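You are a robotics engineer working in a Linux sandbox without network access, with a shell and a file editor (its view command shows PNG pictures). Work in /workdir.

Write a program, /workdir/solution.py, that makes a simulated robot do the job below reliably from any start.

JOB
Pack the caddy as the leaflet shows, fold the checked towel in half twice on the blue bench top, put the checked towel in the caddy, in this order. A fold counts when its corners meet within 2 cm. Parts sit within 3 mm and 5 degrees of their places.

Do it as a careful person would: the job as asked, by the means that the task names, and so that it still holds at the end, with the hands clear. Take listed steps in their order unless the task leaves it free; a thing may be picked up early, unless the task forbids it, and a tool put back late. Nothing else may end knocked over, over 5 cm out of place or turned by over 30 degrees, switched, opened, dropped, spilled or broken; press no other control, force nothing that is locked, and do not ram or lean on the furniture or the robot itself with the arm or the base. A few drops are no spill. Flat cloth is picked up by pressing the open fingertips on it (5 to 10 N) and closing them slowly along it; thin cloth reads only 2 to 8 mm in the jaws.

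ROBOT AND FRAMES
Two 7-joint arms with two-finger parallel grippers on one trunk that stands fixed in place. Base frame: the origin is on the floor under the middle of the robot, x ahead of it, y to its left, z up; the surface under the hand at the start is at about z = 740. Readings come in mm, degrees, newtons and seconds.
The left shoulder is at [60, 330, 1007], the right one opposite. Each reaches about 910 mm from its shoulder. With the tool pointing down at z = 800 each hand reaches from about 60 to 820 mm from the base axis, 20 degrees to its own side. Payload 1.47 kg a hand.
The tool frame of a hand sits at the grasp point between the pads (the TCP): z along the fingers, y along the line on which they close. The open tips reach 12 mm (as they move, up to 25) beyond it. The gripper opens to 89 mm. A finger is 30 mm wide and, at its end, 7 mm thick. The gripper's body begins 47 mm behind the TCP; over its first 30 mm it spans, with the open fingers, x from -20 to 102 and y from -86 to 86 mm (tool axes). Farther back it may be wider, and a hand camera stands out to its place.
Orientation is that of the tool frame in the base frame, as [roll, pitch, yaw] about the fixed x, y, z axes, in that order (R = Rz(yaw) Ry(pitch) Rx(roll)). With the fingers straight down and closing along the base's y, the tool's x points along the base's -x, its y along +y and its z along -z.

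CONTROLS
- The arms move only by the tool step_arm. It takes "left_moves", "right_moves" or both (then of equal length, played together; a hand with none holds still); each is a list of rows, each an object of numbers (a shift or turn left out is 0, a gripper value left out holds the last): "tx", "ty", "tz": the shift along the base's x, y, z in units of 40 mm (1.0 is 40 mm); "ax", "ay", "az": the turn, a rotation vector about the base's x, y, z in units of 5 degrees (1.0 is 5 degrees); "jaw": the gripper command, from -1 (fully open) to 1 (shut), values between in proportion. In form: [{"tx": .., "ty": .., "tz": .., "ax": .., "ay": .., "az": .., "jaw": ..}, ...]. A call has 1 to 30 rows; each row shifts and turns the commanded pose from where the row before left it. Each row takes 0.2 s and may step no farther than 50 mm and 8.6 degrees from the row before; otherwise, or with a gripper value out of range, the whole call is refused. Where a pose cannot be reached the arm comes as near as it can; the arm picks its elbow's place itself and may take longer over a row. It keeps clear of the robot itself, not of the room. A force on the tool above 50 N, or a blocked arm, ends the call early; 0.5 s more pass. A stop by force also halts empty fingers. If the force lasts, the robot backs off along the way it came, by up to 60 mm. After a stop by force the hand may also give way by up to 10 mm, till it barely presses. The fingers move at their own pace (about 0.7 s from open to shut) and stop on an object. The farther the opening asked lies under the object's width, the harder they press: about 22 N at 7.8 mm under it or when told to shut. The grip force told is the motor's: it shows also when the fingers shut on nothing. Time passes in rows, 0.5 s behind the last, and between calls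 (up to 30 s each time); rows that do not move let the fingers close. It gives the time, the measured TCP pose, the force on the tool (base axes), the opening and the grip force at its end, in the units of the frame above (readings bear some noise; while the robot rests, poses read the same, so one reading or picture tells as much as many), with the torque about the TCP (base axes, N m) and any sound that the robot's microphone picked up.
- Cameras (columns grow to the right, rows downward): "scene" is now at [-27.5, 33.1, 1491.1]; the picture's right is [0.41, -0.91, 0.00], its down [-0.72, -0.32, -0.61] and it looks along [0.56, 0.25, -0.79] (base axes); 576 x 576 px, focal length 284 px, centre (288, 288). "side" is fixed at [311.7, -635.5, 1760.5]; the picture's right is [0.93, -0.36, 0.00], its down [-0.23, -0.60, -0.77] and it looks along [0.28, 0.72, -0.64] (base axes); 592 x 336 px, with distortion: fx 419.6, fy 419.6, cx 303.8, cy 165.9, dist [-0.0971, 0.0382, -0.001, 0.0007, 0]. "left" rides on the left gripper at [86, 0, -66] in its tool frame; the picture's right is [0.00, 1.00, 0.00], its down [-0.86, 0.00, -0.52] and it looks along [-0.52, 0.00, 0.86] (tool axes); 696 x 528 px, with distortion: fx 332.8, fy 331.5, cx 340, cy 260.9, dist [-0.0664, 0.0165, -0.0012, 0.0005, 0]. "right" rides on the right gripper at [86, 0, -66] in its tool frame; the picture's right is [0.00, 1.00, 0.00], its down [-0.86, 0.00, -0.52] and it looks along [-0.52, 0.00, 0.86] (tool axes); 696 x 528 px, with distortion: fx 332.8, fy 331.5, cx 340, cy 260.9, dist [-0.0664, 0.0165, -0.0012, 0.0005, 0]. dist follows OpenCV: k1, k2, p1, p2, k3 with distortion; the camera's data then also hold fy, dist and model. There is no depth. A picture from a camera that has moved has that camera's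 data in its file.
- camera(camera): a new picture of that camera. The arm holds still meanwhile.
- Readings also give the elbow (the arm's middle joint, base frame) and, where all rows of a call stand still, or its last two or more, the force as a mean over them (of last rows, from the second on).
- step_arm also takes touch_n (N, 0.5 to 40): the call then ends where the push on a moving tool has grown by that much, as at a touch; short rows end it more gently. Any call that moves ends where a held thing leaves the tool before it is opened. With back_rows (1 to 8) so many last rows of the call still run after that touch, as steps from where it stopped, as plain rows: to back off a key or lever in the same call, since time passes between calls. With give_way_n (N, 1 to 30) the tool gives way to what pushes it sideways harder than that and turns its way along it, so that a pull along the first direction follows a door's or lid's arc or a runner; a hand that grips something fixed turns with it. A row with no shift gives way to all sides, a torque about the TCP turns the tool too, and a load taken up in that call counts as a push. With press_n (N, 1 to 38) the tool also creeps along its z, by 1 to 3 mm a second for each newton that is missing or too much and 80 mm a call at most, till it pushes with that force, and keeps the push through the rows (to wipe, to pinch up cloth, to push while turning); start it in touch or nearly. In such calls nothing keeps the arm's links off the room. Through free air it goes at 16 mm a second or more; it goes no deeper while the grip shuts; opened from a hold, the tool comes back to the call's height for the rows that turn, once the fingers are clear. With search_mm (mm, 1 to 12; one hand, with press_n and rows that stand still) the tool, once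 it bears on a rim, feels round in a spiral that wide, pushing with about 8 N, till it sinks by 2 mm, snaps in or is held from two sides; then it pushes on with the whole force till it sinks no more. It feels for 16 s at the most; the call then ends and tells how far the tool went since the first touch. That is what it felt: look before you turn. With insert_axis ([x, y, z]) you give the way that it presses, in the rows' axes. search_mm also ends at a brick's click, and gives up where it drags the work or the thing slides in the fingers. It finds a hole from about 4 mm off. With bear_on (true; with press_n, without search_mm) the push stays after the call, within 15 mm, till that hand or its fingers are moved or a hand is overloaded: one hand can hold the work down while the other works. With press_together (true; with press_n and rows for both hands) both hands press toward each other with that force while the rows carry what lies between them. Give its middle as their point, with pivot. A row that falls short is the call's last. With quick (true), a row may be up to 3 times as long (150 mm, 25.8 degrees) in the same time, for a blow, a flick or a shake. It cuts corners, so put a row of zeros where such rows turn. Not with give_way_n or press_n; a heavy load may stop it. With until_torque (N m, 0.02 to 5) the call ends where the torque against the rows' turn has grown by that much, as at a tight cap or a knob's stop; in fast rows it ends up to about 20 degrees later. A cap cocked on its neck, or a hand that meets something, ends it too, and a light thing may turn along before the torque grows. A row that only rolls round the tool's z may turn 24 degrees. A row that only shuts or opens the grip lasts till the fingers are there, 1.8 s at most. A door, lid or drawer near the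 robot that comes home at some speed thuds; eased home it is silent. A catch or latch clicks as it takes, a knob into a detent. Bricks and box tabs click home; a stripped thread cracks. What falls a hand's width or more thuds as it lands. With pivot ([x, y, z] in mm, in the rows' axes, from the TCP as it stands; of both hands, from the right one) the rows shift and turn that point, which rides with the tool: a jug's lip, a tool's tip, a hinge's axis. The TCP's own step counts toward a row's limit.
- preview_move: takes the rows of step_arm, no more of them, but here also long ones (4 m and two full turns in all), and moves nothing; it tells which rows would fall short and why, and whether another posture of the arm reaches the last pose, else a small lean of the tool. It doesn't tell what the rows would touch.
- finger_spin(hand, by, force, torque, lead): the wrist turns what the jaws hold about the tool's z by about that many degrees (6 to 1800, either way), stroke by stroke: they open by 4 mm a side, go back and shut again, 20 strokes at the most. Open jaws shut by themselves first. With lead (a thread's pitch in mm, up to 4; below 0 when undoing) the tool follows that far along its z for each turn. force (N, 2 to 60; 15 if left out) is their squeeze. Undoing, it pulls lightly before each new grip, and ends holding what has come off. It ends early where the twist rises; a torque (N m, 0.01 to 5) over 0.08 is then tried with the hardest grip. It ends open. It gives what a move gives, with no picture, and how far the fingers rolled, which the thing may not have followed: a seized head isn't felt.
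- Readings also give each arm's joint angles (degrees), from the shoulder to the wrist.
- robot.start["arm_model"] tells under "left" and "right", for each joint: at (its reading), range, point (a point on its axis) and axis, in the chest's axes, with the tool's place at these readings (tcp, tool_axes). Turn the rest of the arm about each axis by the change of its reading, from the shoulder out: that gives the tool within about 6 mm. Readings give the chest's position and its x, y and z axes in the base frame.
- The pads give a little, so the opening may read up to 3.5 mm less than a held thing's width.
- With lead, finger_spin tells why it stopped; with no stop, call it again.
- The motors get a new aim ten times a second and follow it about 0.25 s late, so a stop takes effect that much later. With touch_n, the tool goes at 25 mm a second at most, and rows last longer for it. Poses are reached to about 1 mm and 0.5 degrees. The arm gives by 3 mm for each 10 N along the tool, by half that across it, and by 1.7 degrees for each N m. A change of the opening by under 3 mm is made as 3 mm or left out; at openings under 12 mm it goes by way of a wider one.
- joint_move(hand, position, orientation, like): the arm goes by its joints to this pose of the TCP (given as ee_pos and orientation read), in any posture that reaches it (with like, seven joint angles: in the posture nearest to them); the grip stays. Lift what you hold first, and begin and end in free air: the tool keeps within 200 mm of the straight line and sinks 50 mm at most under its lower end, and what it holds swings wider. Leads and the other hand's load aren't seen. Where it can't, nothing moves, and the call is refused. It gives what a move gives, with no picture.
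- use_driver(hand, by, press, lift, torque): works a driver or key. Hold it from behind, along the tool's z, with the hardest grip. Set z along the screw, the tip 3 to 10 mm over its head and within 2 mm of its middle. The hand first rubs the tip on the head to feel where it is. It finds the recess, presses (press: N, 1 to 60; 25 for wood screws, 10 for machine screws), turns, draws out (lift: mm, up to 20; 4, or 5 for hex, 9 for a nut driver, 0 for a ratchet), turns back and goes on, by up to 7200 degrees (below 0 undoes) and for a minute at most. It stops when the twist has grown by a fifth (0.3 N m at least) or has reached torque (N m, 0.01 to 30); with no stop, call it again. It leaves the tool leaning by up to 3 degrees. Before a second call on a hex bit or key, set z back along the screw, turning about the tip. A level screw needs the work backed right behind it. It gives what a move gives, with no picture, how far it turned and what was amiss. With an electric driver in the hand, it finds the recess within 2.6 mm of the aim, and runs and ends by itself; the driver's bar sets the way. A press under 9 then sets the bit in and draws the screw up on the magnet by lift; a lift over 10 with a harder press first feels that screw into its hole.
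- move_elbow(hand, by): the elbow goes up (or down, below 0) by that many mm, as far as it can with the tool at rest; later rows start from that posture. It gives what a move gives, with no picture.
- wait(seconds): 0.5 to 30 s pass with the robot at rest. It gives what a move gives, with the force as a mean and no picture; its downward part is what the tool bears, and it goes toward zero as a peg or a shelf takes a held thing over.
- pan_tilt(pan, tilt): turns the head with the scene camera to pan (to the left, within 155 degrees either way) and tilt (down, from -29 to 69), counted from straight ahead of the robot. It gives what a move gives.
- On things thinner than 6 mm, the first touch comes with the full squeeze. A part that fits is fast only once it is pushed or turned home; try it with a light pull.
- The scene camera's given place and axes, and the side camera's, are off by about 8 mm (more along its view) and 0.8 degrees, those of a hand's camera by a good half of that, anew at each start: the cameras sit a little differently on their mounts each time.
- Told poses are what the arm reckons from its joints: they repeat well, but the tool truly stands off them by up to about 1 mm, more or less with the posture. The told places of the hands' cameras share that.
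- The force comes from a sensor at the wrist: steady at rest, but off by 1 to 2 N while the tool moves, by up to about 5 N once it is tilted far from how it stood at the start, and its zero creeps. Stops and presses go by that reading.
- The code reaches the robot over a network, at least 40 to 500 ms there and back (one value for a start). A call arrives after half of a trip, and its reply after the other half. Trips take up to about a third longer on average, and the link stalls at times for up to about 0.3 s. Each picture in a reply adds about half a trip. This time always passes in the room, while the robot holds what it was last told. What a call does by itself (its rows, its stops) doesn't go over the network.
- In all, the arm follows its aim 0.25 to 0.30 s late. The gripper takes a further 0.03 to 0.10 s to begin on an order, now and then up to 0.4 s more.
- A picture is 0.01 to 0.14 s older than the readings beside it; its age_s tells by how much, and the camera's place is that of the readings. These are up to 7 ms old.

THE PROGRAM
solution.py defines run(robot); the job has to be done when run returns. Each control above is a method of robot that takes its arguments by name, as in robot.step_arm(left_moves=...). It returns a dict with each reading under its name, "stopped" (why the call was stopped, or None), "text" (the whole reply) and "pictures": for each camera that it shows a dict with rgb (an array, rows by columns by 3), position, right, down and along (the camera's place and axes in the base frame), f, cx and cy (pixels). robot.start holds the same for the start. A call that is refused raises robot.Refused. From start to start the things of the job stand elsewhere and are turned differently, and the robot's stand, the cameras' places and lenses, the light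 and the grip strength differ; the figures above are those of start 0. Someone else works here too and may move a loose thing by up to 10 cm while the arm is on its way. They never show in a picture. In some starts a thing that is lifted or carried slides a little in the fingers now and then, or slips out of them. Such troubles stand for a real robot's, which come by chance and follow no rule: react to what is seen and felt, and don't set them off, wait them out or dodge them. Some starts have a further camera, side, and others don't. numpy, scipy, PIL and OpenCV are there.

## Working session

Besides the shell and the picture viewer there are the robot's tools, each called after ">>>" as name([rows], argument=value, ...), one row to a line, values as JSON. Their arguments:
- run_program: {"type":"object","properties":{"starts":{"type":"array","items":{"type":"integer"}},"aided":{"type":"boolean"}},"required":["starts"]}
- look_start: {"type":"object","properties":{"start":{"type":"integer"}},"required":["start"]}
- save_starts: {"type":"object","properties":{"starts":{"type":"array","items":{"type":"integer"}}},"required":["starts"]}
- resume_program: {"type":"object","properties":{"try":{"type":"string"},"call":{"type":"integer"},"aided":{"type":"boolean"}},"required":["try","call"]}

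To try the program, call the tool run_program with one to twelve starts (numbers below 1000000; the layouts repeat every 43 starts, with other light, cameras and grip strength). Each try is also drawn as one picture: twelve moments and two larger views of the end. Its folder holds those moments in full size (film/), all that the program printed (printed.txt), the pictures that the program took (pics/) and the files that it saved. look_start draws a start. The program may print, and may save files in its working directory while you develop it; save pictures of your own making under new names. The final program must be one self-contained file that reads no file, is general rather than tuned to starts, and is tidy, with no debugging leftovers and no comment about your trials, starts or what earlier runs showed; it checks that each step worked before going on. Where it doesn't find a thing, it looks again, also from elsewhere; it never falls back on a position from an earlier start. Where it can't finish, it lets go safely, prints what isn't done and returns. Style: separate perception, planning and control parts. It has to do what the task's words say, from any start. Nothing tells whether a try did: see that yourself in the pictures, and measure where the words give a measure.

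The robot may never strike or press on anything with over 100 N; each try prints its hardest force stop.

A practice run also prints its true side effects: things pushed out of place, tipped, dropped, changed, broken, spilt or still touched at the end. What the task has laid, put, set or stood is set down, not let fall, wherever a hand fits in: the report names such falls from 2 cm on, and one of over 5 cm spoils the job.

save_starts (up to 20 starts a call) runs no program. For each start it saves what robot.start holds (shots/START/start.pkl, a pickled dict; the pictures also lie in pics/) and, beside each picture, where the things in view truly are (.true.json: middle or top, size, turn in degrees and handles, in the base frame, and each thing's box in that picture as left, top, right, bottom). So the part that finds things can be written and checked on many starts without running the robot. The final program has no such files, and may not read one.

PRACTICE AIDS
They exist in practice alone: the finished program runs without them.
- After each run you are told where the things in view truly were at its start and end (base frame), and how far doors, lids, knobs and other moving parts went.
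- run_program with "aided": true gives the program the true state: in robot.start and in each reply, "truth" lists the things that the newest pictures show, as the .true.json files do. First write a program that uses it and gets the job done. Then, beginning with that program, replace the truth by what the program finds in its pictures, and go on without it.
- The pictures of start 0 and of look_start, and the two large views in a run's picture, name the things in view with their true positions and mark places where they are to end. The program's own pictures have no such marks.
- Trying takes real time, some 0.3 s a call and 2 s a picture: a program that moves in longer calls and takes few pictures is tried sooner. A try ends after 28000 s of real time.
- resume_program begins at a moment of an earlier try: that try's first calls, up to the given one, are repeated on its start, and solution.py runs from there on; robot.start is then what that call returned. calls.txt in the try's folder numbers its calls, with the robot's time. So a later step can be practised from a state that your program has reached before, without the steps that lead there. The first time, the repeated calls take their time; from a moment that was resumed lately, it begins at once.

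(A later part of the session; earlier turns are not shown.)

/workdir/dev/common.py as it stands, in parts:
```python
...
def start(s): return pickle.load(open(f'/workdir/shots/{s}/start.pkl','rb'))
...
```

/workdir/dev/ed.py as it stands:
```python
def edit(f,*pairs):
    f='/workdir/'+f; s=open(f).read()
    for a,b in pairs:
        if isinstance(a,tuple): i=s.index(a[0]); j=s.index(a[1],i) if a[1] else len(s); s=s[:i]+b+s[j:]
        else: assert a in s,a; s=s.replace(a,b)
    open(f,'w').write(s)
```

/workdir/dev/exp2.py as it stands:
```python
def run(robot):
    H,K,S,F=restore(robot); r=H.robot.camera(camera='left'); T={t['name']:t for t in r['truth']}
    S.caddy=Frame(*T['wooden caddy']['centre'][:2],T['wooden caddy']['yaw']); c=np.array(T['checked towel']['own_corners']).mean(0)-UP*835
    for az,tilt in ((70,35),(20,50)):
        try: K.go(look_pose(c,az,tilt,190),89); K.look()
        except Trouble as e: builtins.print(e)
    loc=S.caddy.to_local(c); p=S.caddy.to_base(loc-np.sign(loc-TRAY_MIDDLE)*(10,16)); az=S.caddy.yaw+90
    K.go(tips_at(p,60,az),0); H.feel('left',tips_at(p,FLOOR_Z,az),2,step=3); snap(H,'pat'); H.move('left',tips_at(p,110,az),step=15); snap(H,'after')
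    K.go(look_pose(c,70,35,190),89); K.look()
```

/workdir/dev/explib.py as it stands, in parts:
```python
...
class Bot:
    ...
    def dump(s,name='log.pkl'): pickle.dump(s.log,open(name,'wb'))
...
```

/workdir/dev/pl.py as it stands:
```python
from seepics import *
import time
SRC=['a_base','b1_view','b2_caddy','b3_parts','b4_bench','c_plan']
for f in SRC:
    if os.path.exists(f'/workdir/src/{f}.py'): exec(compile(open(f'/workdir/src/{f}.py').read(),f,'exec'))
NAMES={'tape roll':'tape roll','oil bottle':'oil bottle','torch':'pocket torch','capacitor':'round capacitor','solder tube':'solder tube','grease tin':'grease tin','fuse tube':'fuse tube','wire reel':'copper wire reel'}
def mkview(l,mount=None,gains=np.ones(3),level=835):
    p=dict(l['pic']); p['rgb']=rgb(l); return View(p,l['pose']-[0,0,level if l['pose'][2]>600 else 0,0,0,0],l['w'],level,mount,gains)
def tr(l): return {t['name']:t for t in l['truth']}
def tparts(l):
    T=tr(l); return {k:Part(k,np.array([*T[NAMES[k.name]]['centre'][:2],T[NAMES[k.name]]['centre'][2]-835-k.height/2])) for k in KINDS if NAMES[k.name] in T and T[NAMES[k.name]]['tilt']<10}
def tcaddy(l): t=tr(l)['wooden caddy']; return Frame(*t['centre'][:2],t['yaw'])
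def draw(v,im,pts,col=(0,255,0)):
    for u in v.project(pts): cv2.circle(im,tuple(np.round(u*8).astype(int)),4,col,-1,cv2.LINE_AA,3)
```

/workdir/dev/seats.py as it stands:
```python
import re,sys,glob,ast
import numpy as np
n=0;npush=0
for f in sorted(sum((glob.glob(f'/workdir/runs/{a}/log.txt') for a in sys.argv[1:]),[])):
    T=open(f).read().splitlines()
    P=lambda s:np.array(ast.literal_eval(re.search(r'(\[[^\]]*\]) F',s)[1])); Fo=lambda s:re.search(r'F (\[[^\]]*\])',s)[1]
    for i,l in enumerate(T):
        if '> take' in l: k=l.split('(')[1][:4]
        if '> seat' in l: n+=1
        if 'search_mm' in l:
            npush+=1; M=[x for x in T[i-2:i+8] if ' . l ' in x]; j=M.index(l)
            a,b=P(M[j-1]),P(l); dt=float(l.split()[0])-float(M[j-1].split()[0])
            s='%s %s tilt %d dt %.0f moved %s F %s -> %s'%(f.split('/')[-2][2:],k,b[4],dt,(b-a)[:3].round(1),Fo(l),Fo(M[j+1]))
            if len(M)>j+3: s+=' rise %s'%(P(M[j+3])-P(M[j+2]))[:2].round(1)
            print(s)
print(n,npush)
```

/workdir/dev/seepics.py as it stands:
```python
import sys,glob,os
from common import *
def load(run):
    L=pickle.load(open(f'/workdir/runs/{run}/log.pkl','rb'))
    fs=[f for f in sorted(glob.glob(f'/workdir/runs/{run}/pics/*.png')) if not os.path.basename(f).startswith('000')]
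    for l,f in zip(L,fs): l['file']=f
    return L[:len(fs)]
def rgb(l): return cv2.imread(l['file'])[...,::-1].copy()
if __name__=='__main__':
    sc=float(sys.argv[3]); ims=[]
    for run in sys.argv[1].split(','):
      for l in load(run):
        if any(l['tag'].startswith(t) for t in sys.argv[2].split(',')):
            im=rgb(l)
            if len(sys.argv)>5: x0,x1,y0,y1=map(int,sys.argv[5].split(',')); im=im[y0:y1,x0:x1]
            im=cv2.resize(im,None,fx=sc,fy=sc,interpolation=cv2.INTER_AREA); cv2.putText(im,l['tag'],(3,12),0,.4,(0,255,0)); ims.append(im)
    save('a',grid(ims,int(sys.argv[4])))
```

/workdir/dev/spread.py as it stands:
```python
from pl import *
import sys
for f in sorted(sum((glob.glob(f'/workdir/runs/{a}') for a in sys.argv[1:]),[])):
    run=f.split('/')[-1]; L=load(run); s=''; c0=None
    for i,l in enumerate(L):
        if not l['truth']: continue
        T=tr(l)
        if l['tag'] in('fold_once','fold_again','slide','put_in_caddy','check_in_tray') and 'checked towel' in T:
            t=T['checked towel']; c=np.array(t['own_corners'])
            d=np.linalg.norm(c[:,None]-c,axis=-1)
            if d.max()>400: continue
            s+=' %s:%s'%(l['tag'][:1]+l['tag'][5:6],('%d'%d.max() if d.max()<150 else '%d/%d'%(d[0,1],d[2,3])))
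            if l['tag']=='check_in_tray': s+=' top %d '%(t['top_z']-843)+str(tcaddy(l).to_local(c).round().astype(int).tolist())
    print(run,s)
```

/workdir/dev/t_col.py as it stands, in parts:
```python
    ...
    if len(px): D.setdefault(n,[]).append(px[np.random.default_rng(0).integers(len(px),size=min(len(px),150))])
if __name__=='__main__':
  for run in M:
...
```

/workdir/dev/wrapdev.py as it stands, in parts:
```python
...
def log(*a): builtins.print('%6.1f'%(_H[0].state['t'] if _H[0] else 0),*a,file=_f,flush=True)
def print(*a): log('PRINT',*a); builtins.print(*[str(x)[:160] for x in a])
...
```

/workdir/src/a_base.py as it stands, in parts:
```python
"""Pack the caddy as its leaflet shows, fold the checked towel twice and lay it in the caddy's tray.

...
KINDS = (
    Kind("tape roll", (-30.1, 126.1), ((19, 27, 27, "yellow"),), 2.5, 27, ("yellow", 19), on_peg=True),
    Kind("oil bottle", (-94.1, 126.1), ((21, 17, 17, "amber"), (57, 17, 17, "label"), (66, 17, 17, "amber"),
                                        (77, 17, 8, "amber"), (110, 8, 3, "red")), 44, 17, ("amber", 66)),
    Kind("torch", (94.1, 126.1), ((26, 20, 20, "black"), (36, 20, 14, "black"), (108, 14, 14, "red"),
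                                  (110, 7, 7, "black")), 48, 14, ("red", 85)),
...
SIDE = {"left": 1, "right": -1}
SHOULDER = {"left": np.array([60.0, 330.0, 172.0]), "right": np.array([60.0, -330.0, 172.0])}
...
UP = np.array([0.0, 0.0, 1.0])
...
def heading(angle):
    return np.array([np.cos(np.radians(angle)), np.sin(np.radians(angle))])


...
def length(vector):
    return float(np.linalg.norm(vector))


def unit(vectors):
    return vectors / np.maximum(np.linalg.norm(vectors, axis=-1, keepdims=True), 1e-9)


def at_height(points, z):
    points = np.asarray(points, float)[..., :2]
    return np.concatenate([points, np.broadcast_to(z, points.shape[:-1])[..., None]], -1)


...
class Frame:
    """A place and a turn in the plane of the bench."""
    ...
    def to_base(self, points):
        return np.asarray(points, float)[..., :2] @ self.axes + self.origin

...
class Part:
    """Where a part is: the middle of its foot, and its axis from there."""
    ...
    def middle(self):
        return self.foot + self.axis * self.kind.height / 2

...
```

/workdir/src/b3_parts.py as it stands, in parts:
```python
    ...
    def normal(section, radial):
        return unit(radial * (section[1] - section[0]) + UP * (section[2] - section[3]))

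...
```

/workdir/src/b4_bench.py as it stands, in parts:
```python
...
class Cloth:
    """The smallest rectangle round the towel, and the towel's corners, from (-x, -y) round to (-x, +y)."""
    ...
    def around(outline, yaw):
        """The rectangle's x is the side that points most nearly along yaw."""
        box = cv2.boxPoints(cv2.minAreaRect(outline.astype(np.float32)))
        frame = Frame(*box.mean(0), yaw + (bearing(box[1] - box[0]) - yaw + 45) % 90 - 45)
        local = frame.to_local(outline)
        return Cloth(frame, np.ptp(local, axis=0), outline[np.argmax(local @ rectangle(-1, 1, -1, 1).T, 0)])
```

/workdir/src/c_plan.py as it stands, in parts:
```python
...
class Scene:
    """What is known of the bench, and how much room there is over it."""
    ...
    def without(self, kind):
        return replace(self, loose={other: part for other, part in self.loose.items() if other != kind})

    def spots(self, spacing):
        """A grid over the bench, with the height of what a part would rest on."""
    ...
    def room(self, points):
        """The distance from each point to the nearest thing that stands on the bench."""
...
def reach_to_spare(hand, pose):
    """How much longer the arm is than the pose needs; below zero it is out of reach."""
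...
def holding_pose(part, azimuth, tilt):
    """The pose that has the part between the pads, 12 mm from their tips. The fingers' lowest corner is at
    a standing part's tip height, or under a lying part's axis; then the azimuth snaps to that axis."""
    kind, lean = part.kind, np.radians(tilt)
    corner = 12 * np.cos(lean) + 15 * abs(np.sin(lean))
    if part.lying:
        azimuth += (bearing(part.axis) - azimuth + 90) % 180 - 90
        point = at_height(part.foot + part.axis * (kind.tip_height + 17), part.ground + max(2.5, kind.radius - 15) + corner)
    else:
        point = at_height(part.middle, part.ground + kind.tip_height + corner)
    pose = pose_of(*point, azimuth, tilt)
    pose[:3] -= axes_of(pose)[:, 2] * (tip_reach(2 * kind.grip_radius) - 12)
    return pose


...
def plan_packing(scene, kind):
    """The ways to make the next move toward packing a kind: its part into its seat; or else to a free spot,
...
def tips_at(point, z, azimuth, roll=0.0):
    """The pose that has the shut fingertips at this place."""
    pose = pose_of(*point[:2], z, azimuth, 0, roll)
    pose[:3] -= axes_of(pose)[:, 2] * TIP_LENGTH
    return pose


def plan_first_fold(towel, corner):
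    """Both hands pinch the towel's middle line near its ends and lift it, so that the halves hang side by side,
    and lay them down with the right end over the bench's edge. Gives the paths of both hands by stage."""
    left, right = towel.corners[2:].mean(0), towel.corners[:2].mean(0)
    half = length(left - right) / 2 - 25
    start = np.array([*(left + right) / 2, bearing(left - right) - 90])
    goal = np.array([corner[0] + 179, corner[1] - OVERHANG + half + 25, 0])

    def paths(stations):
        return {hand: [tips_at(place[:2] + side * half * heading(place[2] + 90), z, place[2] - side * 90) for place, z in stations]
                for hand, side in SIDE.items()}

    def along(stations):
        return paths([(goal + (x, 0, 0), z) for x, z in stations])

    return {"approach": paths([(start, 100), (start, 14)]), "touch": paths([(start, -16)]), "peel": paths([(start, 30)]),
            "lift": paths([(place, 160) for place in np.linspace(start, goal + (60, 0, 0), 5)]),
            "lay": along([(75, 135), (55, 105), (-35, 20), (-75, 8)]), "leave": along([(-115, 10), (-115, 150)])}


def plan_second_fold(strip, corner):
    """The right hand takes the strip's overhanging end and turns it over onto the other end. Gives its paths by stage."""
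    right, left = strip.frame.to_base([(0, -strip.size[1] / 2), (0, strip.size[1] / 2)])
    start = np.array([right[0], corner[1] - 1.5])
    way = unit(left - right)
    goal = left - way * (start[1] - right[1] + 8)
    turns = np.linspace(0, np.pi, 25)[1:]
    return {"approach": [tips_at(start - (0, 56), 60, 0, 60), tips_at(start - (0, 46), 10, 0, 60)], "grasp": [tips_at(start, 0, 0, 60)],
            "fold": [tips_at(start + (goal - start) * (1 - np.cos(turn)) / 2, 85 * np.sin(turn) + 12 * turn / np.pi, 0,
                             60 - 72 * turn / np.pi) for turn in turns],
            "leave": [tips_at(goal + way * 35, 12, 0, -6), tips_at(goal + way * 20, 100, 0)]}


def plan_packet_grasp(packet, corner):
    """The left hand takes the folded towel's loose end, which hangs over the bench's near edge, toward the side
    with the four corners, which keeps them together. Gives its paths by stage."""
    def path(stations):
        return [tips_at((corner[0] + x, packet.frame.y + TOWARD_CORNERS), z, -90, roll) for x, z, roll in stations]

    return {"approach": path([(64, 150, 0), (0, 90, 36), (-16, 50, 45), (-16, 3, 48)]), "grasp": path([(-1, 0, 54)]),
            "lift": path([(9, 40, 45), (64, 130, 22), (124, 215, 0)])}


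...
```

```bash
cd /workdir; grep -n ' \. r \|> fold\|unwind\|PRINT' runs/042_start47/log.txt | tail -22 | cut -c1-220; echo; grep -n ' \. r \|> fold\|unwind\|PRINT' runs/042_start71/log.txt | tail -8| cut -c1-220; echo; grep -n -B2 -A22 'held thing left' runs/042_start40/log.txt | cut -c1-200 | head -40; grep -n 'find_leaflet' runs/042_start40/log.txt
```

```text
276: 292.7 > fold_once ()
283: 304.4    . r 16 [436.8, 104.4, 225.3, 103.2, -0.2, 0.1] F [0.2, -0.3, 0.6] w 52.0 0.2 q [34, 22, 21, 75, -8, 85, -50] E [177, -230, 1262] 
285: 306.7    . r 6 [436.5, 163.9, 37.1, 103.0, -0.0, 0.0] F [0.1, 0.4, 0.2] w 52.0 0.0 q [38, 36, 20, 85, -13, 62, -43] E [216, -186, 1216] 
287: 311.8    . r 12 ('touch_n', 3) [436.4, 164.7, 24.2, 103.0, -0.0, -0.1] F [0.2, -0.1, 1.1] w 52.0 0.4 q [38, 37, 19, 86, -13, 60, -42] E [219, -184, 1212] stopped in row 8 (right hand): the force on the tool changed 
289: 321.8    . r 14 ('press_n', 7) [437.0, 165.5, 26.1, 103.1, 0.1, -0.5] F [-0.1, 0.0, 6.5] w 2.9 4.9 q [38, 37, 19, 86, -14, 60, -42] E [218, -184, 1213] 
291: 323.3    . r 3 [436.0, 162.3, 48.9, 103.1, -0.2, 0.5] F [0.2, 0.1, 0.0] w 2.9 4.1 q [38, 35, 20, 84, -12, 64, -43] E [215, -188, 1218] 
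293: 328.6    . r 22 [466.1, -44.2, 184.6, 89.9, 0.1, 0.3] F [-0.2, 0.1, 0.0] w 2.9 4.4 q [20, 4, 15, 104, -1, 73, -54] E [121, -293, 1296] 
295: 333.0    . r 17 [329.7, -45.1, 32.9, 90.0, -0.2, -0.3] F [0.1, -0.1, 0.1] w 2.9 4.4 q [26, -7, 21, 142, 3, 45, -46] E [65, -307, 1304] 
297: 334.7    . r 2 [329.9, -44.9, 33.0, 90.0, -0.1, -0.2] F [0.1, -0.1, 0.2] w 29.9 0.2 q [26, -7, 21, 142, 3, 45, -46] E [65, -307, 1304] 
299: 338.2    . r 13 [290.0, -44.2, 174.4, 90.0, -0.1, -0.3] F [0.2, 0.2, 0.2] w 29.9 0.0 q [29, -23, 19, 131, 7, 71, -46] E [-8, -348, 1296] 
300: 342.3    . r 16 [331.4, -479.7, 299.9, -20.2, -0.0, 0.5] F [0.9, 0.1, 0.2] w 88.9 0.1 q [-14, -31, -10, 117, -5, 93, -3] E [-47, -313, 1284] 
306: 346.0 > fold_again ()
308: 353.6    . r 14 [383.0, -118.3, 21.0, 0.1, 0.1, 60.1] F [-0.2, 0.0, 0.0] w 54.9 0.2 q [19, 0, -13, 152, 80, 61, -58] E [113, -324, 1300] 
309: 355.5    . r 5 [382.4, -71.5, 12.9, 0.1, 0.1, 60.0] F [0.4, 0.2, 0.1] w 54.9 0.0 q [23, 3, -8, 150, 88, 57, -58] E [125, -310, 1297] 
310: 359.5    . r 9 [382.6, -70.8, 15.2, 0.1, 0.2, 60.3] F [-0.4, 1.0, 4.1] w 3.1 20.6 q [23, 3, -8, 150, 88, 57, -58] E [124, -311, 1297] 
311: 365.2    . r 24 [381.7, 259.7, 39.9, -0.5, 0.4, -10.8] F [0.3, -0.1, 0.2] w 2.9 21.1 q [62, 70, 8, 21, -13, 99, 65] E [192, -68, 1059] 
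312: 366.9    . r 2 [381.8, 259.7, 40.2, -0.5, 0.4, -10.7] F [0.1, 0.3, 0.1] w 29.6 0.1 q [62, 70, 8, 22, -12, 98, 65] E [192, -68, 1060] 
313: 368.1    . r 9 [381.5, 261.8, 40.2, -0.5, 0.1, -10.2] F [0.1, 0.1, 0.1] w 29.6 0.1 q [62, 70, 8, 22, -12, 98, 65] E [192, -69, 1060] 
314: 368.1 PRINT Giving up: the right hand did not get to its pose.
317: 372.4    . r 3 [381.4, 261.8, 40.1, -0.5, 0.1, -10.2] F [0.3, 0.4, 0.2] w 49.7 0.0 q [62, 70, 8, 22, -12, 98, 65] E [192, -69, 1060] 
318: 373.8    . r 8 [380.5, 260.5, 56.0, -0.2, 0.3, -9.9] F [0.3, -0.2, 0.2] w 49.7 0.0 q [62, 68, 7, 21, -11, 99, 64] E [191, -69, 1066] 
319: 373.8 PRINT Not done: the second fold, putting the towel in the caddy.

304: 338.9    . r 9 [385.0, -70.7, 14.2, 0.1, 0.2, 60.4] F [-0.6, 0.6, 5.1] w 3.6 22.2 q [38, 4, -24, 149, 89, 58, -59] E [125, -305, 1296] 
305: 344.3    . r 24 [384.3, 261.1, 42.9, -0.1, -0.1, -9.9] F [0.2, -0.2, 0.0] w 2.7 22.0 q [64, 68, -4, 24, -1, 97, 62] E [192, -70, 1066] 
306: 345.8    . r 2 [383.4, 260.9, 43.4, -0.1, -0.1, -9.9] F [0.2, -0.1, 0.1] w 30.0 0.0 q [64, 68, -4, 24, -1, 97, 62] E [192, -70, 1068] 
307: 346.6    . r 9 [383.5, 262.2, 42.9, -0.1, -0.0, -9.7] F [0.2, -0.3, 0.0] w 29.6 0.1 q [64, 69, -4, 23, -1, 97, 62] E [192, -70, 1064] 
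308: 346.6 PRINT Giving up: the right hand did not get to its pose.
311: 350.3    . r 3 [383.6, 262.2, 42.8, -0.1, -0.0, -9.7] F [0.2, -0.3, 0.1] w 50.0 0.1 q [64, 69, -4, 23, -1, 97, 62] E [192, -70, 1064] 
312: 351.4    . r 8 [382.6, 260.7, 50.7, -0.1, -0.0, -9.7] F [0.3, -0.3, 0.1] w 50.0 0.0 q [64, 66, -4, 26, -1, 96, 62] E [190, -72, 1078] 
313: 351.4 PRINT Not done: the second fold, putting the towel in the caddy.

130- 135.7    . l 8 [680.1, 89.6, 55.8, -21.3, 15.0, 0.1] F [0.2, -0.7, 0.5] w 27.7 27.8 q [17, 32, 6, 91, -4, 42, 2] E [248, 269, 1229] 
131- 135.7 > seat (25.35)
132: 139.2    . l 27 [581.9, 407.8, 118.8, 0.8, 15.2, 0.0] F [-0.1, -0.7, 0.3] w 0.0 20.9 q [-3, 2, -6, 122, 4, 41, -11] E [122, 339, 1298] stopped in row 15 (left hand): the held thing left the tool;
133: 139.2 PRINT Packing the capacitor: stopped in row 15 (left hand): the held thing left the tool; the commanded pose is now the measured one.
134- 140.8    . l 3 [582.0, 408.2, 118.8, 0.9, 15.1, 0.0] F [-0.1, -0.5, 0.2] w 20.2 0.0 q [-3, 2, -6, 122, 4, 41, -11] E [122, 339, 1298] 
135- 142.3    . l 4 [582.0, 408.4, 170.4, 0.9, 15.2, 0.0] F [0.0, -0.5, 0.0] w 20.2 0.0 q [-3, -1, -6, 116, 3, 50, -10] E [107, 338, 1301] 
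136- 142.3 > search_for (capacitor [586.1, 407.9, 97.5])
137- 144.2    . l 6 [545.5, 369.4, 228.0, 43.6, 21.0, -0.1] F [-0.8, 0.4, 0.4] w 88.9 0.0 q [-3, -11, 4, 118, -16, 58, 51] E [58, 326, 1305] 
138- 144.2 PIC 17 search_for
139- 146.8    . l 9 [536.1, 432.6, 227.4, -27.1, 21.0, 0.1] F [0.5, -1.0, 0.2] w 88.9 0.1 q [6, -11, -22, 118, 12, 58, -48] E [52, 350, 1304] 
140- 146.8 PIC 18 search_for
141- 146.8    fit_caddy (F(416.3,642.3,344.6) -1.78 [] 0.76)
142- 146.8 > note_packed ((. .) (capacitor))
143- 146.8    refine_part (0.00 capa@[480.7, 755.4, 8.0])
144- 146.8    refine_part (0.00 capa@[480.7, 755.4, 30.0])
145- 146.8    search_part (0.73 capa@[603.4, 409.1, 0.0])
146- 146.8    search_part (1.16 capa@[605.4, 362.9, 14.0] ax[0.0, 1.0, 0.0])
147- 146.8    search_for True
148- 146.8 PRINT Packing the capacitor: there is no way to move the capacitor.
149- 148.8    . l 3 [535.8, 433.1, 227.5, -26.9, 21.1, 0.1] F [0.5, -0.9, 0.5] w 88.9 0.1 q [6, -12, -22, 118, 12, 57, -48] E [51, 350, 1304] 
150- 149.7    . l 1 [535.8, 433.1, 227.5, -26.9, 21.1, 0.1] F [0.5, -0.8, 0.5] w 88.9 0.1 q [6, -12, -22, 118, 12, 57, -48] E [51, 350, 1304] 
151- 149.7 PRINT Packing the capacitor: there is no way to move the capacitor.
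152- 151.0    . l 3 [535.8, 433.1, 227.5, -26.9, 21.1, 0.1] F [0.5, -0.8, 0.3] w 88.9 0.0 q [6, -12, -22, 118, 12, 57, -48] E [51, 350, 1304] 
153- 151.9    . l 1 [535.8, 433.1, 227.5, -26.9, 21.1, 0.1] F [0.4, -0.8, 0.3] w 88.9 0.0 q [6, -12, -22, 118, 12, 57, -48] E [51, 350, 1304] 
154- 151.9 PRINT Packing the capacitor: there is no way to move the capacitor.
155- 153.2    . l 3 [535.8, 433.1, 227.5, -26.9, 21.1, 0.1] F [0.5, -0.8, 0.4] w 88.9 0.1 q [6, -12, -22, 118, 12, 57, -48] E [51, 350, 1304] 
12:  19.6    find_leaflet (0.73 F(636.0,644.0,-4.0))
```

View /workdir/runs/042_start40/film.png

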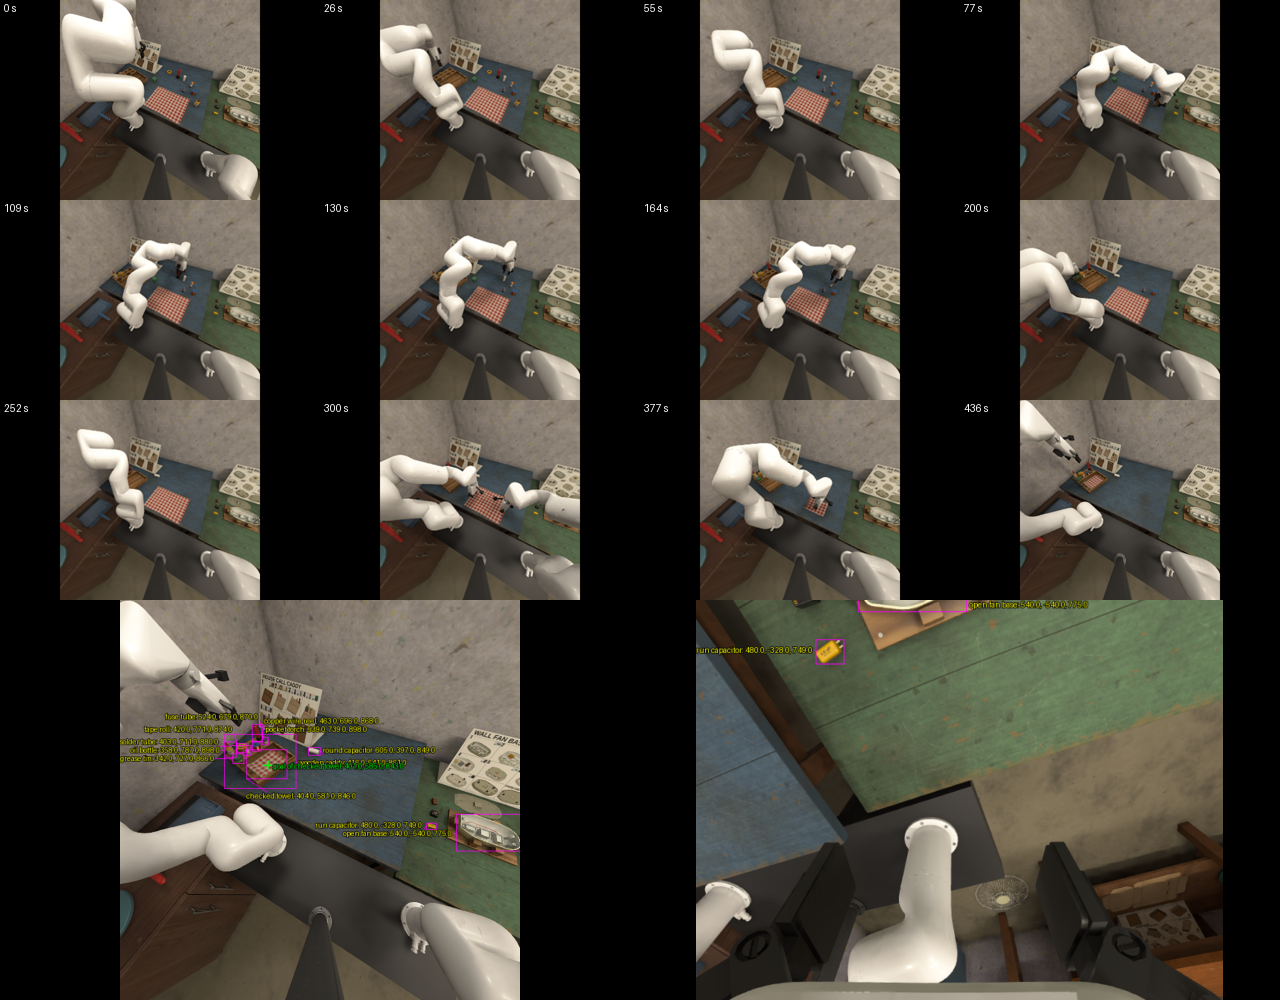

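```bash
cd /workdir/dev; cat > t_reach.py <<'EOF'
from pl import *
import collections
L=pickle.load(open('layouts.pkl','rb'))
C=collections.defaultdict(list)
for k,(t,corner) in L.items(): C[tuple(corner)].append(k)
for corner,ks in sorted(C.items()):
    corner=np.array(corner); t=L[ks[0]][0]
    flat=Cloth.around(t['towel'],0); p=plan_first_fold(flat,corner)
    x=p['lay']['right'][-1][0]+52
    strip=Cloth(Frame(x,corner[1]-20+179,0),np.array([140,358.]),None)
    q=plan_second_fold(strip,corner)
    print(corner,ks,'x %d'%x,{s:int(min(reach_to_spare('right',a) for a in v)) for s,v in q.items()},{s:int(min(reach_to_spare(h,a) for h in v for a in v[h])) for s,v in p.items() if s in('lift','lay','leave')})
print(reach_to_spare('right',np.array([381.7, 259.7, 39.9, -0.5, 0.4, -10.8])))
for k,(t,corner) in L.items():
    p=plan_first_fold(Cloth.around(t['towel'],0),corner); print(k,[int(min(reach_to_spare(h,a) for s in('approach','touch') for a in p[s][h])) for h in SIDE],end='; ')
EOF
./py t_reach.py; ./py spread.py '042*' | cut -c1-200; ./py seats.py '042*' | cut -c1-150
```

```text
[ 180. -195.] [3, 9, 13, 15, 17, 24, 39, 40] x 336 {'approach': 74, 'grasp': 53, 'fold': 42, 'leave': 122} {'lift': 173, 'lay': 46, 'leave': 19}
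[ 180. -145.] [11, 12, 34, 36, 37, 41] x 336 {'approach': 50, 'grasp': 37, 'fold': 32, 'leave': 79} {'lift': 152, 'lay': 58, 'leave': 32}
[180. -95.] [1, 6, 7, 16, 23, 32, 35, 38, 42] x 336 {'approach': 35, 'grasp': 32, 'fold': 30, 'leave': 34} {'lift': 108, 'lay': 35, 'leave': 8}
[180. -45.] [5, 18, 25, 30] x 336 {'approach': 31, 'grasp': 38, 'fold': -5, 'leave': -10} {'lift': 96, 'lay': 20, 'leave': -8}
[ 230. -145.] [2, 10, 14, 20, 21, 22, 26, 27, 29, 31] x 386 {'approach': 97, 'grasp': 86, 'fold': 60, 'leave': 56} {'lift': 147, 'lay': 96, 'leave': 66}
[230. -45.] [4, 28] x 386 {'approach': 81, 'grasp': 87, 'fold': -25, 'leave': -30} {'lift': 35, 'lay': 61, 'leave': 29}
[ 280. -145.] [8, 19, 33] x 436 {'approach': 144, 'grasp': 135, 'fold': 34, 'leave': 30} {'lift': 138, 'lay': 136, 'leave': 104}
[280. -95.] [0] x 436 {'approach': 134, 'grasp': 131, 'fold': -6, 'leave': -11} {'lift': 71, 'lay': 118, 'leave': 84}
-8.947208386002103
0 [169, 96]; 1 [60, 135]; 2 [101, 176]; 3 [69, 204]; 4 [101, 59]; 5 [64, 122]; 6 [75, 154]; 7 [81, 142]; 8 [150, 166]; 9 [60, 173]; 10 [102, 168]; 11 [38, 179]; 12 [68, 191]; 13 [32, 205]; 14 [132, 152]; 15 [62, 187]; 16 [56, 173]; 17 [51, 160]; 18 [58, 147]; 19 [148, 145]; 20 [101, 147]; 21 [116, 161]; 22 [95, 194]; 23 [78, 143]; 24 [69, 204]; 25 [37, 142]; 26 [116, 161]; 27 [81, 184]; 28 [100, 107]; 29 [94, 168]; 30 [65, 153]; 31 [117, 150]; 32 [51, 157]; 33 [141, 149]; 34 [66, 214]; 35 [34, 186]; 36 [72, 204]; 37 [68, 190]; 38 [37, 194]; 39 [43, 183]; 40 [51, 174]; 41 [68, 191]; 42 [37, 204]; 042_start26  fo:8/2 fa:6 pn:6 s:5 s:5 c_:5 top 14 [[93, -121], [94, -123], [95, -122], [95, -120]]
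042_start27  fo:8/2 fa:5 pn:5 s:5 s:5 c_:8 top 24 [[-93, 3], [-96, 5], [-95, 4], [-96, 4]]
042_start29  fo:7/2 fa:14 pn:14 s:14 s:13 c_:8 top 16 [[-93, 0], [-96, 3], [-89, 6], [-92, 1]]
042_start34  fo:9/2 fa:5 pn:5 s:5 s:6 c_:5 top 14 [[93, -122], [93, -124], [92, -121], [93, -119]]
042_start35  fo:7/2 fa:5 pn:5 s:5 s:6 c_:5 top 14 [[-94, 5], [-95, 7], [-95, 5], [-96, 2]]
042_start36  fo:7/3 fa:4 pn:4 s:6 s:6 c_:5 top 14 [[94, -119], [95, -121], [96, -120], [96, -117]]
042_start37  fo:9/2 fa:6 pn:6 s:6 s:9 c_:6 top 14 [[94, -116], [96, -120], [98, -118], [97, -119]]
042_start39  fo:7/2 fa:5 pn:5 s:5 s:6 c_:5 top 14 [[-93, 5], [-95, 8], [-95, 5], [-96, 3]]
042_start40  fo:8/2 fa:5 pn:5 s:5 s:6 c_:8 top 14 [[91, -126], [92, -127], [93, -120], [94, -119]]
042_start46  fo:8/2 fa:6 pn:6 s:7 s:6 c_:6 top 13 [[-94, 3], [-95, 5], [-96, 5], [-97, 4]]
042_start47  fo:7/2
042_start71  fo:8/2
2_start26 capa tilt 1 dt 8 moved [ -3.6  -1.9 -20.5] F [0.3, 0.3, 0.6] -> [0.3, 0.4, 0.1] rise [-0.4 -0.2]
2_start26 fuse tilt 0 dt 6 moved [ -2.4   1.1 -21.9] F [0.1, -0.1, 0.3] -> [-0.3, 0.2, 0.4] rise [0.2 0.6]
2_start29 grea tilt 15 dt 8 moved [ -1.6  -0.6 -22.1] F [-0.3, 0.7, 1.0] -> [-0.7, 0.5, 0.7] rise [0.5 0.3]
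2_start36 fuse tilt 1 dt 9 moved [ -2.2  -2.6 -20.5] F [-0.1, 0.1, 1.5] -> [0.3, 0.0, 0.8] rise [-0.8  0. ]
2_start37 wire tilt 16 dt 8 moved [ -1.6  -1.7 -20.6] F [1.3, 0.6, -1.5] -> [0.0, 0.1, -2.2] rise [-0.4 -0.2]
2_start39 torc tilt 0 dt 19 moved [  2.9  -0.2 -22.5] F [-2.1, -0.5, 9.0] -> [-0.7, 0.8, 8.4] rise [-0.9 -1.6]
2_start46 torc tilt 0 dt 19 moved [  0.7   0.1 -22. ] F [-7.3, -1.8, 5.9] -> [-1.6, 1.7, 2.3] rise [-0.3 -1.6]
2_start46 fuse tilt 0 dt 9 moved [ -0.7   2.1 -20.9] F [-0.9, -1.0, 1.7] -> [-0.4, -1.0, 0.7] rise [ 0.1 -0.2]
2_start46 fuse tilt 0 dt 17 moved [ 1.8  0.3 -1.1] F [-4.1, -3.3, 9.8] -> [-1.2, -0.4, 8.1] rise [1.3 0.1]
2_start46 wire tilt 29 dt 19 moved [ -4.6  -0.9 -21.4] F [-4.5, -3.0, 8.4] -> [0.9, 0.3, 5.5] rise [-1.1 -1.5]
2_start47 torc tilt 0 dt 3 moved [  0.2  -0.5 -21. ] F [-0.3, -0.1, 0.5] -> [-0.1, -0.2, 0.2] rise [ 0.1 -0.1]
2_start71 oil  tilt 1 dt 18 moved [  3.7  -4.9 -19.8] F [-1.0, 8.7, 5.8] -> [-2.0, 3.1, 7.4] rise [ 1.5 -3.1]
2_start71 fuse tilt 15 dt 6 moved [  3.    1.1 -22.3] F [-0.2, -0.8, 0.1] -> [-0.5, -0.8, 0.2] rise [ 0.1 -0.1]
101 13
```

```bash
cd /workdir/dev; cat > t_f2.py <<'EOF'
from pl import *
import sys,re
for f in sorted(sum((glob.glob(f'/workdir/runs/{a}') for a in sys.argv[1:]),[])):
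    run=f.split('/')[-1]; L=load(run); out=run
    for tag in('fold_once','fold_again'):
        ls=[l for l in L if l['tag']==tag and l['truth'] and 'checked towel' in tr(l)]
        if not ls: continue
        c=np.array(tr(ls[-1])['checked towel']['own_corners'])[:,:2]
        if tag=='fold_once': out+=' 1: %s %s'%((c[0]-c[1]).round().astype(int),(c[3]-c[2]).round().astype(int))
        else: out+=' 2: %s'%((c[[0,1,2]]-c[3]).round().astype(int).tolist())
    out+=' '+' '.join(re.findall(r'measure_towel Cloth\(F\([^)]*,([^,)]*)\),(\[[^\]]*\])',open(f+'/log.txt').read())[i][j].replace('.0','') for i in (1,2) for j in (0,1) if len(re.findall(r'measure_towel Cloth',open(f+'/log.txt').read()))>2)
    print(out)
EOF
./py t_f2.py '042*' '026*'; grep -n -A14 '> fold_again' /workdir/runs/042_start29/log.txt | cut -c1-170
```

```text
026_start12 1: [-4 -1] [-1  0] 2: [[-3, 0], [1, 0], [1, 0]] -0.4 [140, 359] 90 [180, 141]
026_start14 1: [-5 -1] [ 0 -1] 2: [[-5, 0], [-1, -1], [0, 0]] 0 [141, 362] 90 [180, 141]
026_start15 1: [-3 -1] [-1 -1] 2: [[-1, 3], [2, 3], [1, 1]] 0 [140, 358] 90 [180, 140]
026_start16 1: [-2 -1] [-1  0] 2: [[1, 2], [3, 3], [2, 0]] -0.3 [140, 360] 90 [182, 141]
026_start18 1: [-3 -1] [0 0] 2: [[-4, 4], [-1, 4], [0, 0]] 0 [141, 356] 90.6 [180, 140]
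026_start20 1: [-3 -1] [0 0] 2: [[-5, 11], [-2, 11], [1, 0]] 0 [140, 356] 90.7 [181, 141]
026_start23 1: [-4 -1] [-1  0] 2: [[0, -2], [3, -1], [2, 1]] -0.6 [141, 357] 89 [179, 141]
026_start24 1: [-1 -1] [0 0] 2: [[2, 4], [3, 4], [1, 1]] -0.6 [142, 356] 89.4 [184, 141]
042_start26 1: [-1 -2] [ 0 -1] 2: [[-1, 4], [0, 3], [0, 1]] -0.3 [141, 357] 90 [182, 140]
042_start27 1: [-4 -1] [-1  0] 2: [[-1, 2], [2, 3], [1, 0]] 0 [141, 356] 90.7 [182, 140]
042_start29 1: [-3 -1] [-2  0] 2: [[-7, 10], [0, 10], [2, -1]] 0 [140, 356] 90 [180, 141]
042_start34 1: [-4 -1] [-1  0] 2: [[0, 1], [3, 1], [1, 1]] -0.3 [140, 360] 89.4 [180, 141]
042_start35 1: [-4 -1] [-2  0] 2: [[-1, 2], [3, 2], [2, 0]] 0 [140, 357] 90 [180, 140]
042_start36 1: [-3 -1] [-2 -1] 2: [[-2, 2], [1, 3], [2, 0]] 0.3 [141, 362] 90.7 [180, 141]
042_start37 1: [-4 -1] [ 0 -1] 2: [[-3, -2], [2, -2], [0, 0]] -0.3 [141, 360] 89.4 [179, 140]
042_start39 1: [-3 -1] [-1  0] 2: [[0, 1], [4, 1], [1, 0]] 0 [141, 360] 90 [180, 141]
042_start40 1: [-2 -2] [ 0 -2] 2: [[-1, 2], [2, 2], [0, 1]] -0.6 [142, 356] 89.3 [182, 140]
042_start46 1: [-3 -1] [ 0 -1] 2: [[-4, 4], [-1, 3], [1, 0]] 0.3 [141, 360] 90.7 [183, 142]
042_start47 1: [-3 -1] [-1  1] 
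042_start71 1: [-2  0] [-1  0] 
311: 343.3 > fold_again ()
312- 346.5    . l 10 [329.9, 372.3, 259.9, -59.9, -0.0, -0.3] F [-0.6, 0.2, 0.4] w 88.9 0.0 q [21, -42, -19, 129, -12, 92, -53] E [-84, 404, 1257] 
313- 349.6    . r 12 [383.4, -217.4, 21.1, 0.3, -0.1, 60.0] F [0.2, 0.2, 0.3] w 55.0 0.0 q [-3, 2, -11, 149, 64, 70, -60] E [119, -343, 1298] 
314- 351.4    . r 5 [381.1, -172.7, 13.3, -0.2, -0.1, 59.9] F [0.0, 0.2, 0.2] w 55.0 0.1 q [2, 1, -6, 152, 72, 66, -60] E [119, -334, 1299] 
315- 359.1    . r 9 [382.0, -171.8, 14.3, -0.1, -0.0, 60.3] F [-0.9, 1.1, 5.4] w 3.5 11.7 q [2, 2, -6, 152, 72, 66, -60] E [120, -334, 1299] 
316- 364.7    . r 24 [382.3, 166.2, 34.8, -0.3, 0.4, -12.2] F [0.2, 0.0, 0.6] w 3.1 9.0 q [41, 40, 27, 78, -24, 77, 72] E [216, -165, 1200] 
317- 366.2    . r 2 [382.1, 165.7, 34.3, -0.2, 0.3, -12.2] F [0.1, 0.3, 0.1] w 30.0 0.0 q [40, 40, 27, 78, -24, 77, 72] E [216, -165, 1200] 
318- 368.7    . r 9 [383.0, 182.5, 124.9, 0.2, -0.0, -0.3] F [0.0, -0.3, -0.2] w 30.0 0.1 q [35, 31, 31, 81, -16, 73, 67] E [199, -200, 1236] 
319- 373.4    . r 19 [329.9, -481.2, 299.0, -19.9, -0.3, 0.2] F [0.2, 0.3, 0.2] w 88.9 0.0 q [-4, -32, -17, 117, -9, 94, 1] E [-55, -337, 1281] 
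320- 373.4 > measure_towel ([382.5, 98.4] 90 4.00)
321- 375.9    . l 8 [296.0, 99.5, 311.4, -2.7, 21.2, 0.0] F [-0.1, 0.3, 0.2] w 88.9 0.1 q [9, -47, 27, 127, 10, 78, 28] E [-125, 335, 1240] 
322- 375.9 PIC 38 fold_again
323- 375.9    shows_all_round True
324- 375.9    measure_towel Cloth(F(382.5,102.9,90.0),[180.0, 141.0])
325- 375.9 > put_in_caddy ()
```

```bash
cd /workdir/dev; cat > /tmp/e6.py <<'EOF'
from ed import edit
edit('src/c_plan.py',
("goal = np.array([corner[0] + 179, corner[1]","goal = np.array([max(corner[0] + 125, 359), corner[1]"),
(('    goal = left - way * (start[1]','def plan_packet_grasp'),'''    goal = left - way * (start[1] - right[1] + 11)
    turns = np.linspace(0, np.pi, 25)[1:]

    def roll_in_reach(point, rolls):
        return next((roll for roll in rolls if reach_to_spare("right", tips_at(point, 12, 0, roll)) > 8), rolls[-1])

    last_roll = roll_in_reach(goal, range(-12, 7, 2))
    return {"approach": [tips_at(start - (0, 56), 60, 0, 60), tips_at(start - (0, 46), 10, 0, 60)], "grasp": [tips_at(start, 0, 0, 60)],
            "fold": [tips_at(start + (goal - start) * (1 - np.cos(turn)) / 2, 85 * np.sin(turn) + 12 * turn / np.pi, 0,
                             60 + (last_roll - 60) * turn / np.pi) for turn in turns],
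            "leave": [tips_at(goal + way * 35, 12, 0, roll_in_reach(goal + way * 35, range(-6, 19, 2))), tips_at(goal + way * 20, 100, 0, 8)]}


'''))
EOF
./py /tmp/e6.py; ./py t_reach.py | head -8 | cut -c1-190
cat > mc.py <<'EOF'
from pl import *
import re,sys,collections
from multiprocessing import Pool
L=pickle.load(open('layouts.pkl','rb'))
LEAF={}
for f in glob.glob('/workdir/runs/*/log.txt'):
    m=re.search(r'find_leaflet \([\d.]+ F\(([^)]*)\)',open(f).read())
    if m: LEAF[int(f.split('/')[-2].split('start')[1])%43]=Frame(*eval(m[1]))
def dense(part):
    ac=unit(np.cross(part.axis,[.6,.8,.01])); ring=heading(np.arange(0,360,30)).T@[ac,np.cross(part.axis,ac)]
    return np.concatenate([part.foot+part.axis*(b+(t-b)*s)+ring*(l+(u-l)*s) for b,t,l,u,_ in part.kind.sections for s in np.linspace(0,1,2+int((t-b)/8))])
def case(seed):
    r=np.random.default_rng(seed); k=r.choice(sorted(LEAF)); t,corner=L[k]; n=r.integers(8)
    s=Scene(corner=corner,caddy=Frame(*t['caddy']),leaflet=LEAF[k],towel=Cloth.around(t['towel'],0),packed=list(KINDS[:n]),
            loose={q:Part(q,t['parts'][q.name]) for q in KINDS[n+1:]})
    kind=KINDS[n]; a=t['parts'][kind.name][:2]; b=s.caddy.to_base(kind.seat); spots=s.spots(4); bare=replace(s,towel=None)
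    for _ in range(200):
        p=a+unit(b-a)*min(r.uniform(0,330),length(b-a))+r.normal(0,25,2)
        sp=spots[np.argmin(np.linalg.norm(spots[:,:2]-p,axis=1))]
        lying=r.random()<(0.75 if kind.height>2.3*kind.radius else 0.3 if kind.height>30 else 0)
        ax=at_height(heading(r.uniform(0,360)),0) if lying else UP
        def mk(sp): return Part(kind,sp+UP*kind.radius-ax*kind.height/2,ax) if lying else Part(kind,sp)
        def free(sp):
            q=dense(mk(sp)); q=q[q[:,2]>sp[2]+2]
            g=spots[np.argmin(np.linalg.norm(spots[:,:2]-sp[:2],axis=1))]
            return bare.room(q).min()>0.1 and abs(g[2]-sp[2])<3 and length(g[:2]-sp[:2])<5
        if not free(sp): continue
        if lying:
            side=np.cross(ax,UP)
            for _ in range(int(r.exponential(40)/2)):
                if not free(sp+2*side): break
                sp=sp+2*side
        s.loose[kind]=mk(sp); return s,kind
def trial(seed):
    s,kind=case(seed); part=s.loose[kind]; t0=time.process_time()
    where={0:'bench',1.5:'bench',8:'tray',30:'block'}[round(part.ground*2)/2]
    try: p=plan_packing(s,kind)[0]; how=type(p).__name__+('' if p.part.kind==kind else '-other')
    except Trouble: how='NONE'
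    return seed,where,'lying' if part.lying else 'standing',how,kind.name,time.process_time()-t0
if __name__=='__main__':
    print(len(LEAF),'layouts')
    with Pool() as P: R=P.map(trial,range(int(sys.argv[1])),chunksize=4)
    for k,v in sorted(collections.Counter(x[1:4] for x in R).items()): print(k,v)
    print('max time',max(x[5] for x in R)); print([(x[0],x[1],x[2][0],x[4][:4]) for x in R if x[3]=='NONE'][:40]); pickle.dump(R,open('/tmp/mc.pkl','wb'))
EOF
nproc; export OMP_NUM_THREADS=1 OPENBLAS_NUM_THREADS=1; time ./py mc.py 400
```

```text
[ 180. -195.] [3, 9, 13, 15, 17, 24, 39, 40] x 336 {'approach': 74, 'grasp': 53, 'fold': 42, 'leave': 125} {'lift': 173, 'lay': 46, 'leave': 19}
[ 180. -145.] [11, 12, 34, 36, 37, 41] x 336 {'approach': 50, 'grasp': 37, 'fold': 32, 'leave': 81} {'lift': 152, 'lay': 58, 'leave': 32}
[180. -95.] [1, 6, 7, 16, 23, 32, 35, 38, 42] x 336 {'approach': 35, 'grasp': 32, 'fold': 30, 'leave': 37} {'lift': 108, 'lay': 35, 'leave': 8}
[180. -45.] [5, 18, 25, 30] x 336 {'approach': 31, 'grasp': 38, 'fold': 15, 'leave': 10} {'lift': 96, 'lay': 20, 'leave': -8}
[ 230. -145.] [2, 10, 14, 20, 21, 22, 26, 27, 29, 31] x 336 {'approach': 50, 'grasp': 37, 'fold': 32, 'leave': 81} {'lift': 147, 'lay': 58, 'leave': 32}
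[230. -45.] [4, 28] x 336 {'approach': 31, 'grasp': 38, 'fold': 15, 'leave': 10} {'lift': 35, 'lay': 20, 'leave': -8}
[ 280. -145.] [8, 19, 33] x 382 {'approach': 93, 'grasp': 82, 'fold': 65, 'leave': 60} {'lift': 138, 'lay': 93, 'leave': 63}
[280. -95.] [0] x 382 {'approach': 80, 'grasp': 78, 'fold': 22, 'leave': 17} {'lift': 71, 'lay': 72, 'leave': 41}
2
27 layouts
('bench', 'lying', 'NONE') 29
('bench', 'lying', 'Transfer') 140
('bench', 'lying', 'Transfer-other') 14
('bench', 'standing', 'Transfer') 162
('block', 'lying', 'NONE') 1
('block', 'lying', 'Transfer') 8
('block', 'standing', 'Transfer') 21
('tray', 'lying', 'NONE') 2
('tray', 'lying', 'Transfer') 8
('tray', 'standing', 'NONE') 2
('tray', 'standing', 'Transfer') 13
max time 1.0040946949999991
[(8, 'bench', 'l', 'torc'), (14, 'bench', 'l', 'fuse'), (26, 'bench', 'l', 'capa'), (53, 'tray', 's', 'tape'), (57, 'bench', 'l', 'grea'), (83, 'bench', 'l', 'torc'), (99, 'bench', 'l', 'sold'), (125, 'bench', 'l', 'fuse'), (144, 'bench', 'l', 'fuse'), (155, 'tray', 'l', 'torc'), (160, 'bench', 'l', 'sold'), (178, 'bench', 'l', 'fuse'), (191, 'bench', 'l', 'wire'), (193, 'bench', 'l', 'sold'), (214, 'tray', 's', 'tape'), (251, 'bench', 'l', 'sold'), (258, 'bench', 'l', 'torc'), (260, 'bench', 'l', 'wire'), (269, 'bench', 'l', 'torc'), (290, 'bench', 'l', 'capa'), (295, 'bench', 'l', 'oil '), (296, 'bench', 'l', 'grea'), (298, 'bench', 'l', 'sold'), (303, 'tray', 'l', 'oil '), (305, 'bench', 'l', 'grea'), (308, 'block', 'l', 'grea'), (309, 'bench', 'l', 'oil '), (331, 'bench', 'l', 'torc'), (342, 'bench', 'l', 'sold'), (349, 'bench', 'l', 'torc'), (357, 'bench', 'l', 'torc'), (371, 'bench', 'l', 'torc'), (380, 'bench', 'l', 'oil '), (394, 'bench', 'l', 'fuse')]
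real	0m48.836s
user	1m34.100s
sys	0m1.795s
```

```bash
cd /workdir/dev; cat > mcdraw.py <<'EOF'
from mc import *
R=[x for x in pickle.load(open('/tmp/mc.pkl','rb')) if x[3]=='NONE'][:35]
tiles=[]
for x in R:
    s,kind=case(x[0]); p=s.loose[kind]; c=p.middle[:2]
    g=np.stack(np.meshgrid(np.arange(-130,130,1.6)[::-1],np.arange(-130,130,1.6)[::-1],indexing='ij'),-1)+c
    o=replace(s.without(kind),towel=None)
    im=np.full(g.shape[:2]+(3,),255,np.uint8)
    for z,col in((5,200),(35,150),(45,110),(90,40)): im[o.room(at_height(g,z))<.1]=col
    im[Scene(loose={kind:p}).room(at_height(g,p.ground+3))<.1]=(0,0,255)
    cv2.putText(im,'%d %s r%d'%(x[0],kind.name[:4],length(c-SHOULDER['left'][:2])),(2,12),0,.42,(255,0,0)); im[-1]=im[:,-1]=0
    tiles.append(im)
tiles+=[tiles[0]*0]*(-len(tiles)%7)
cv2.imwrite('/workdir/view/a.png',np.vstack([np.hstack(tiles[i:i+7]) for i in range(0,len(tiles),7)]))
EOF
./py mcdraw.py
```

```text
(no output)
```

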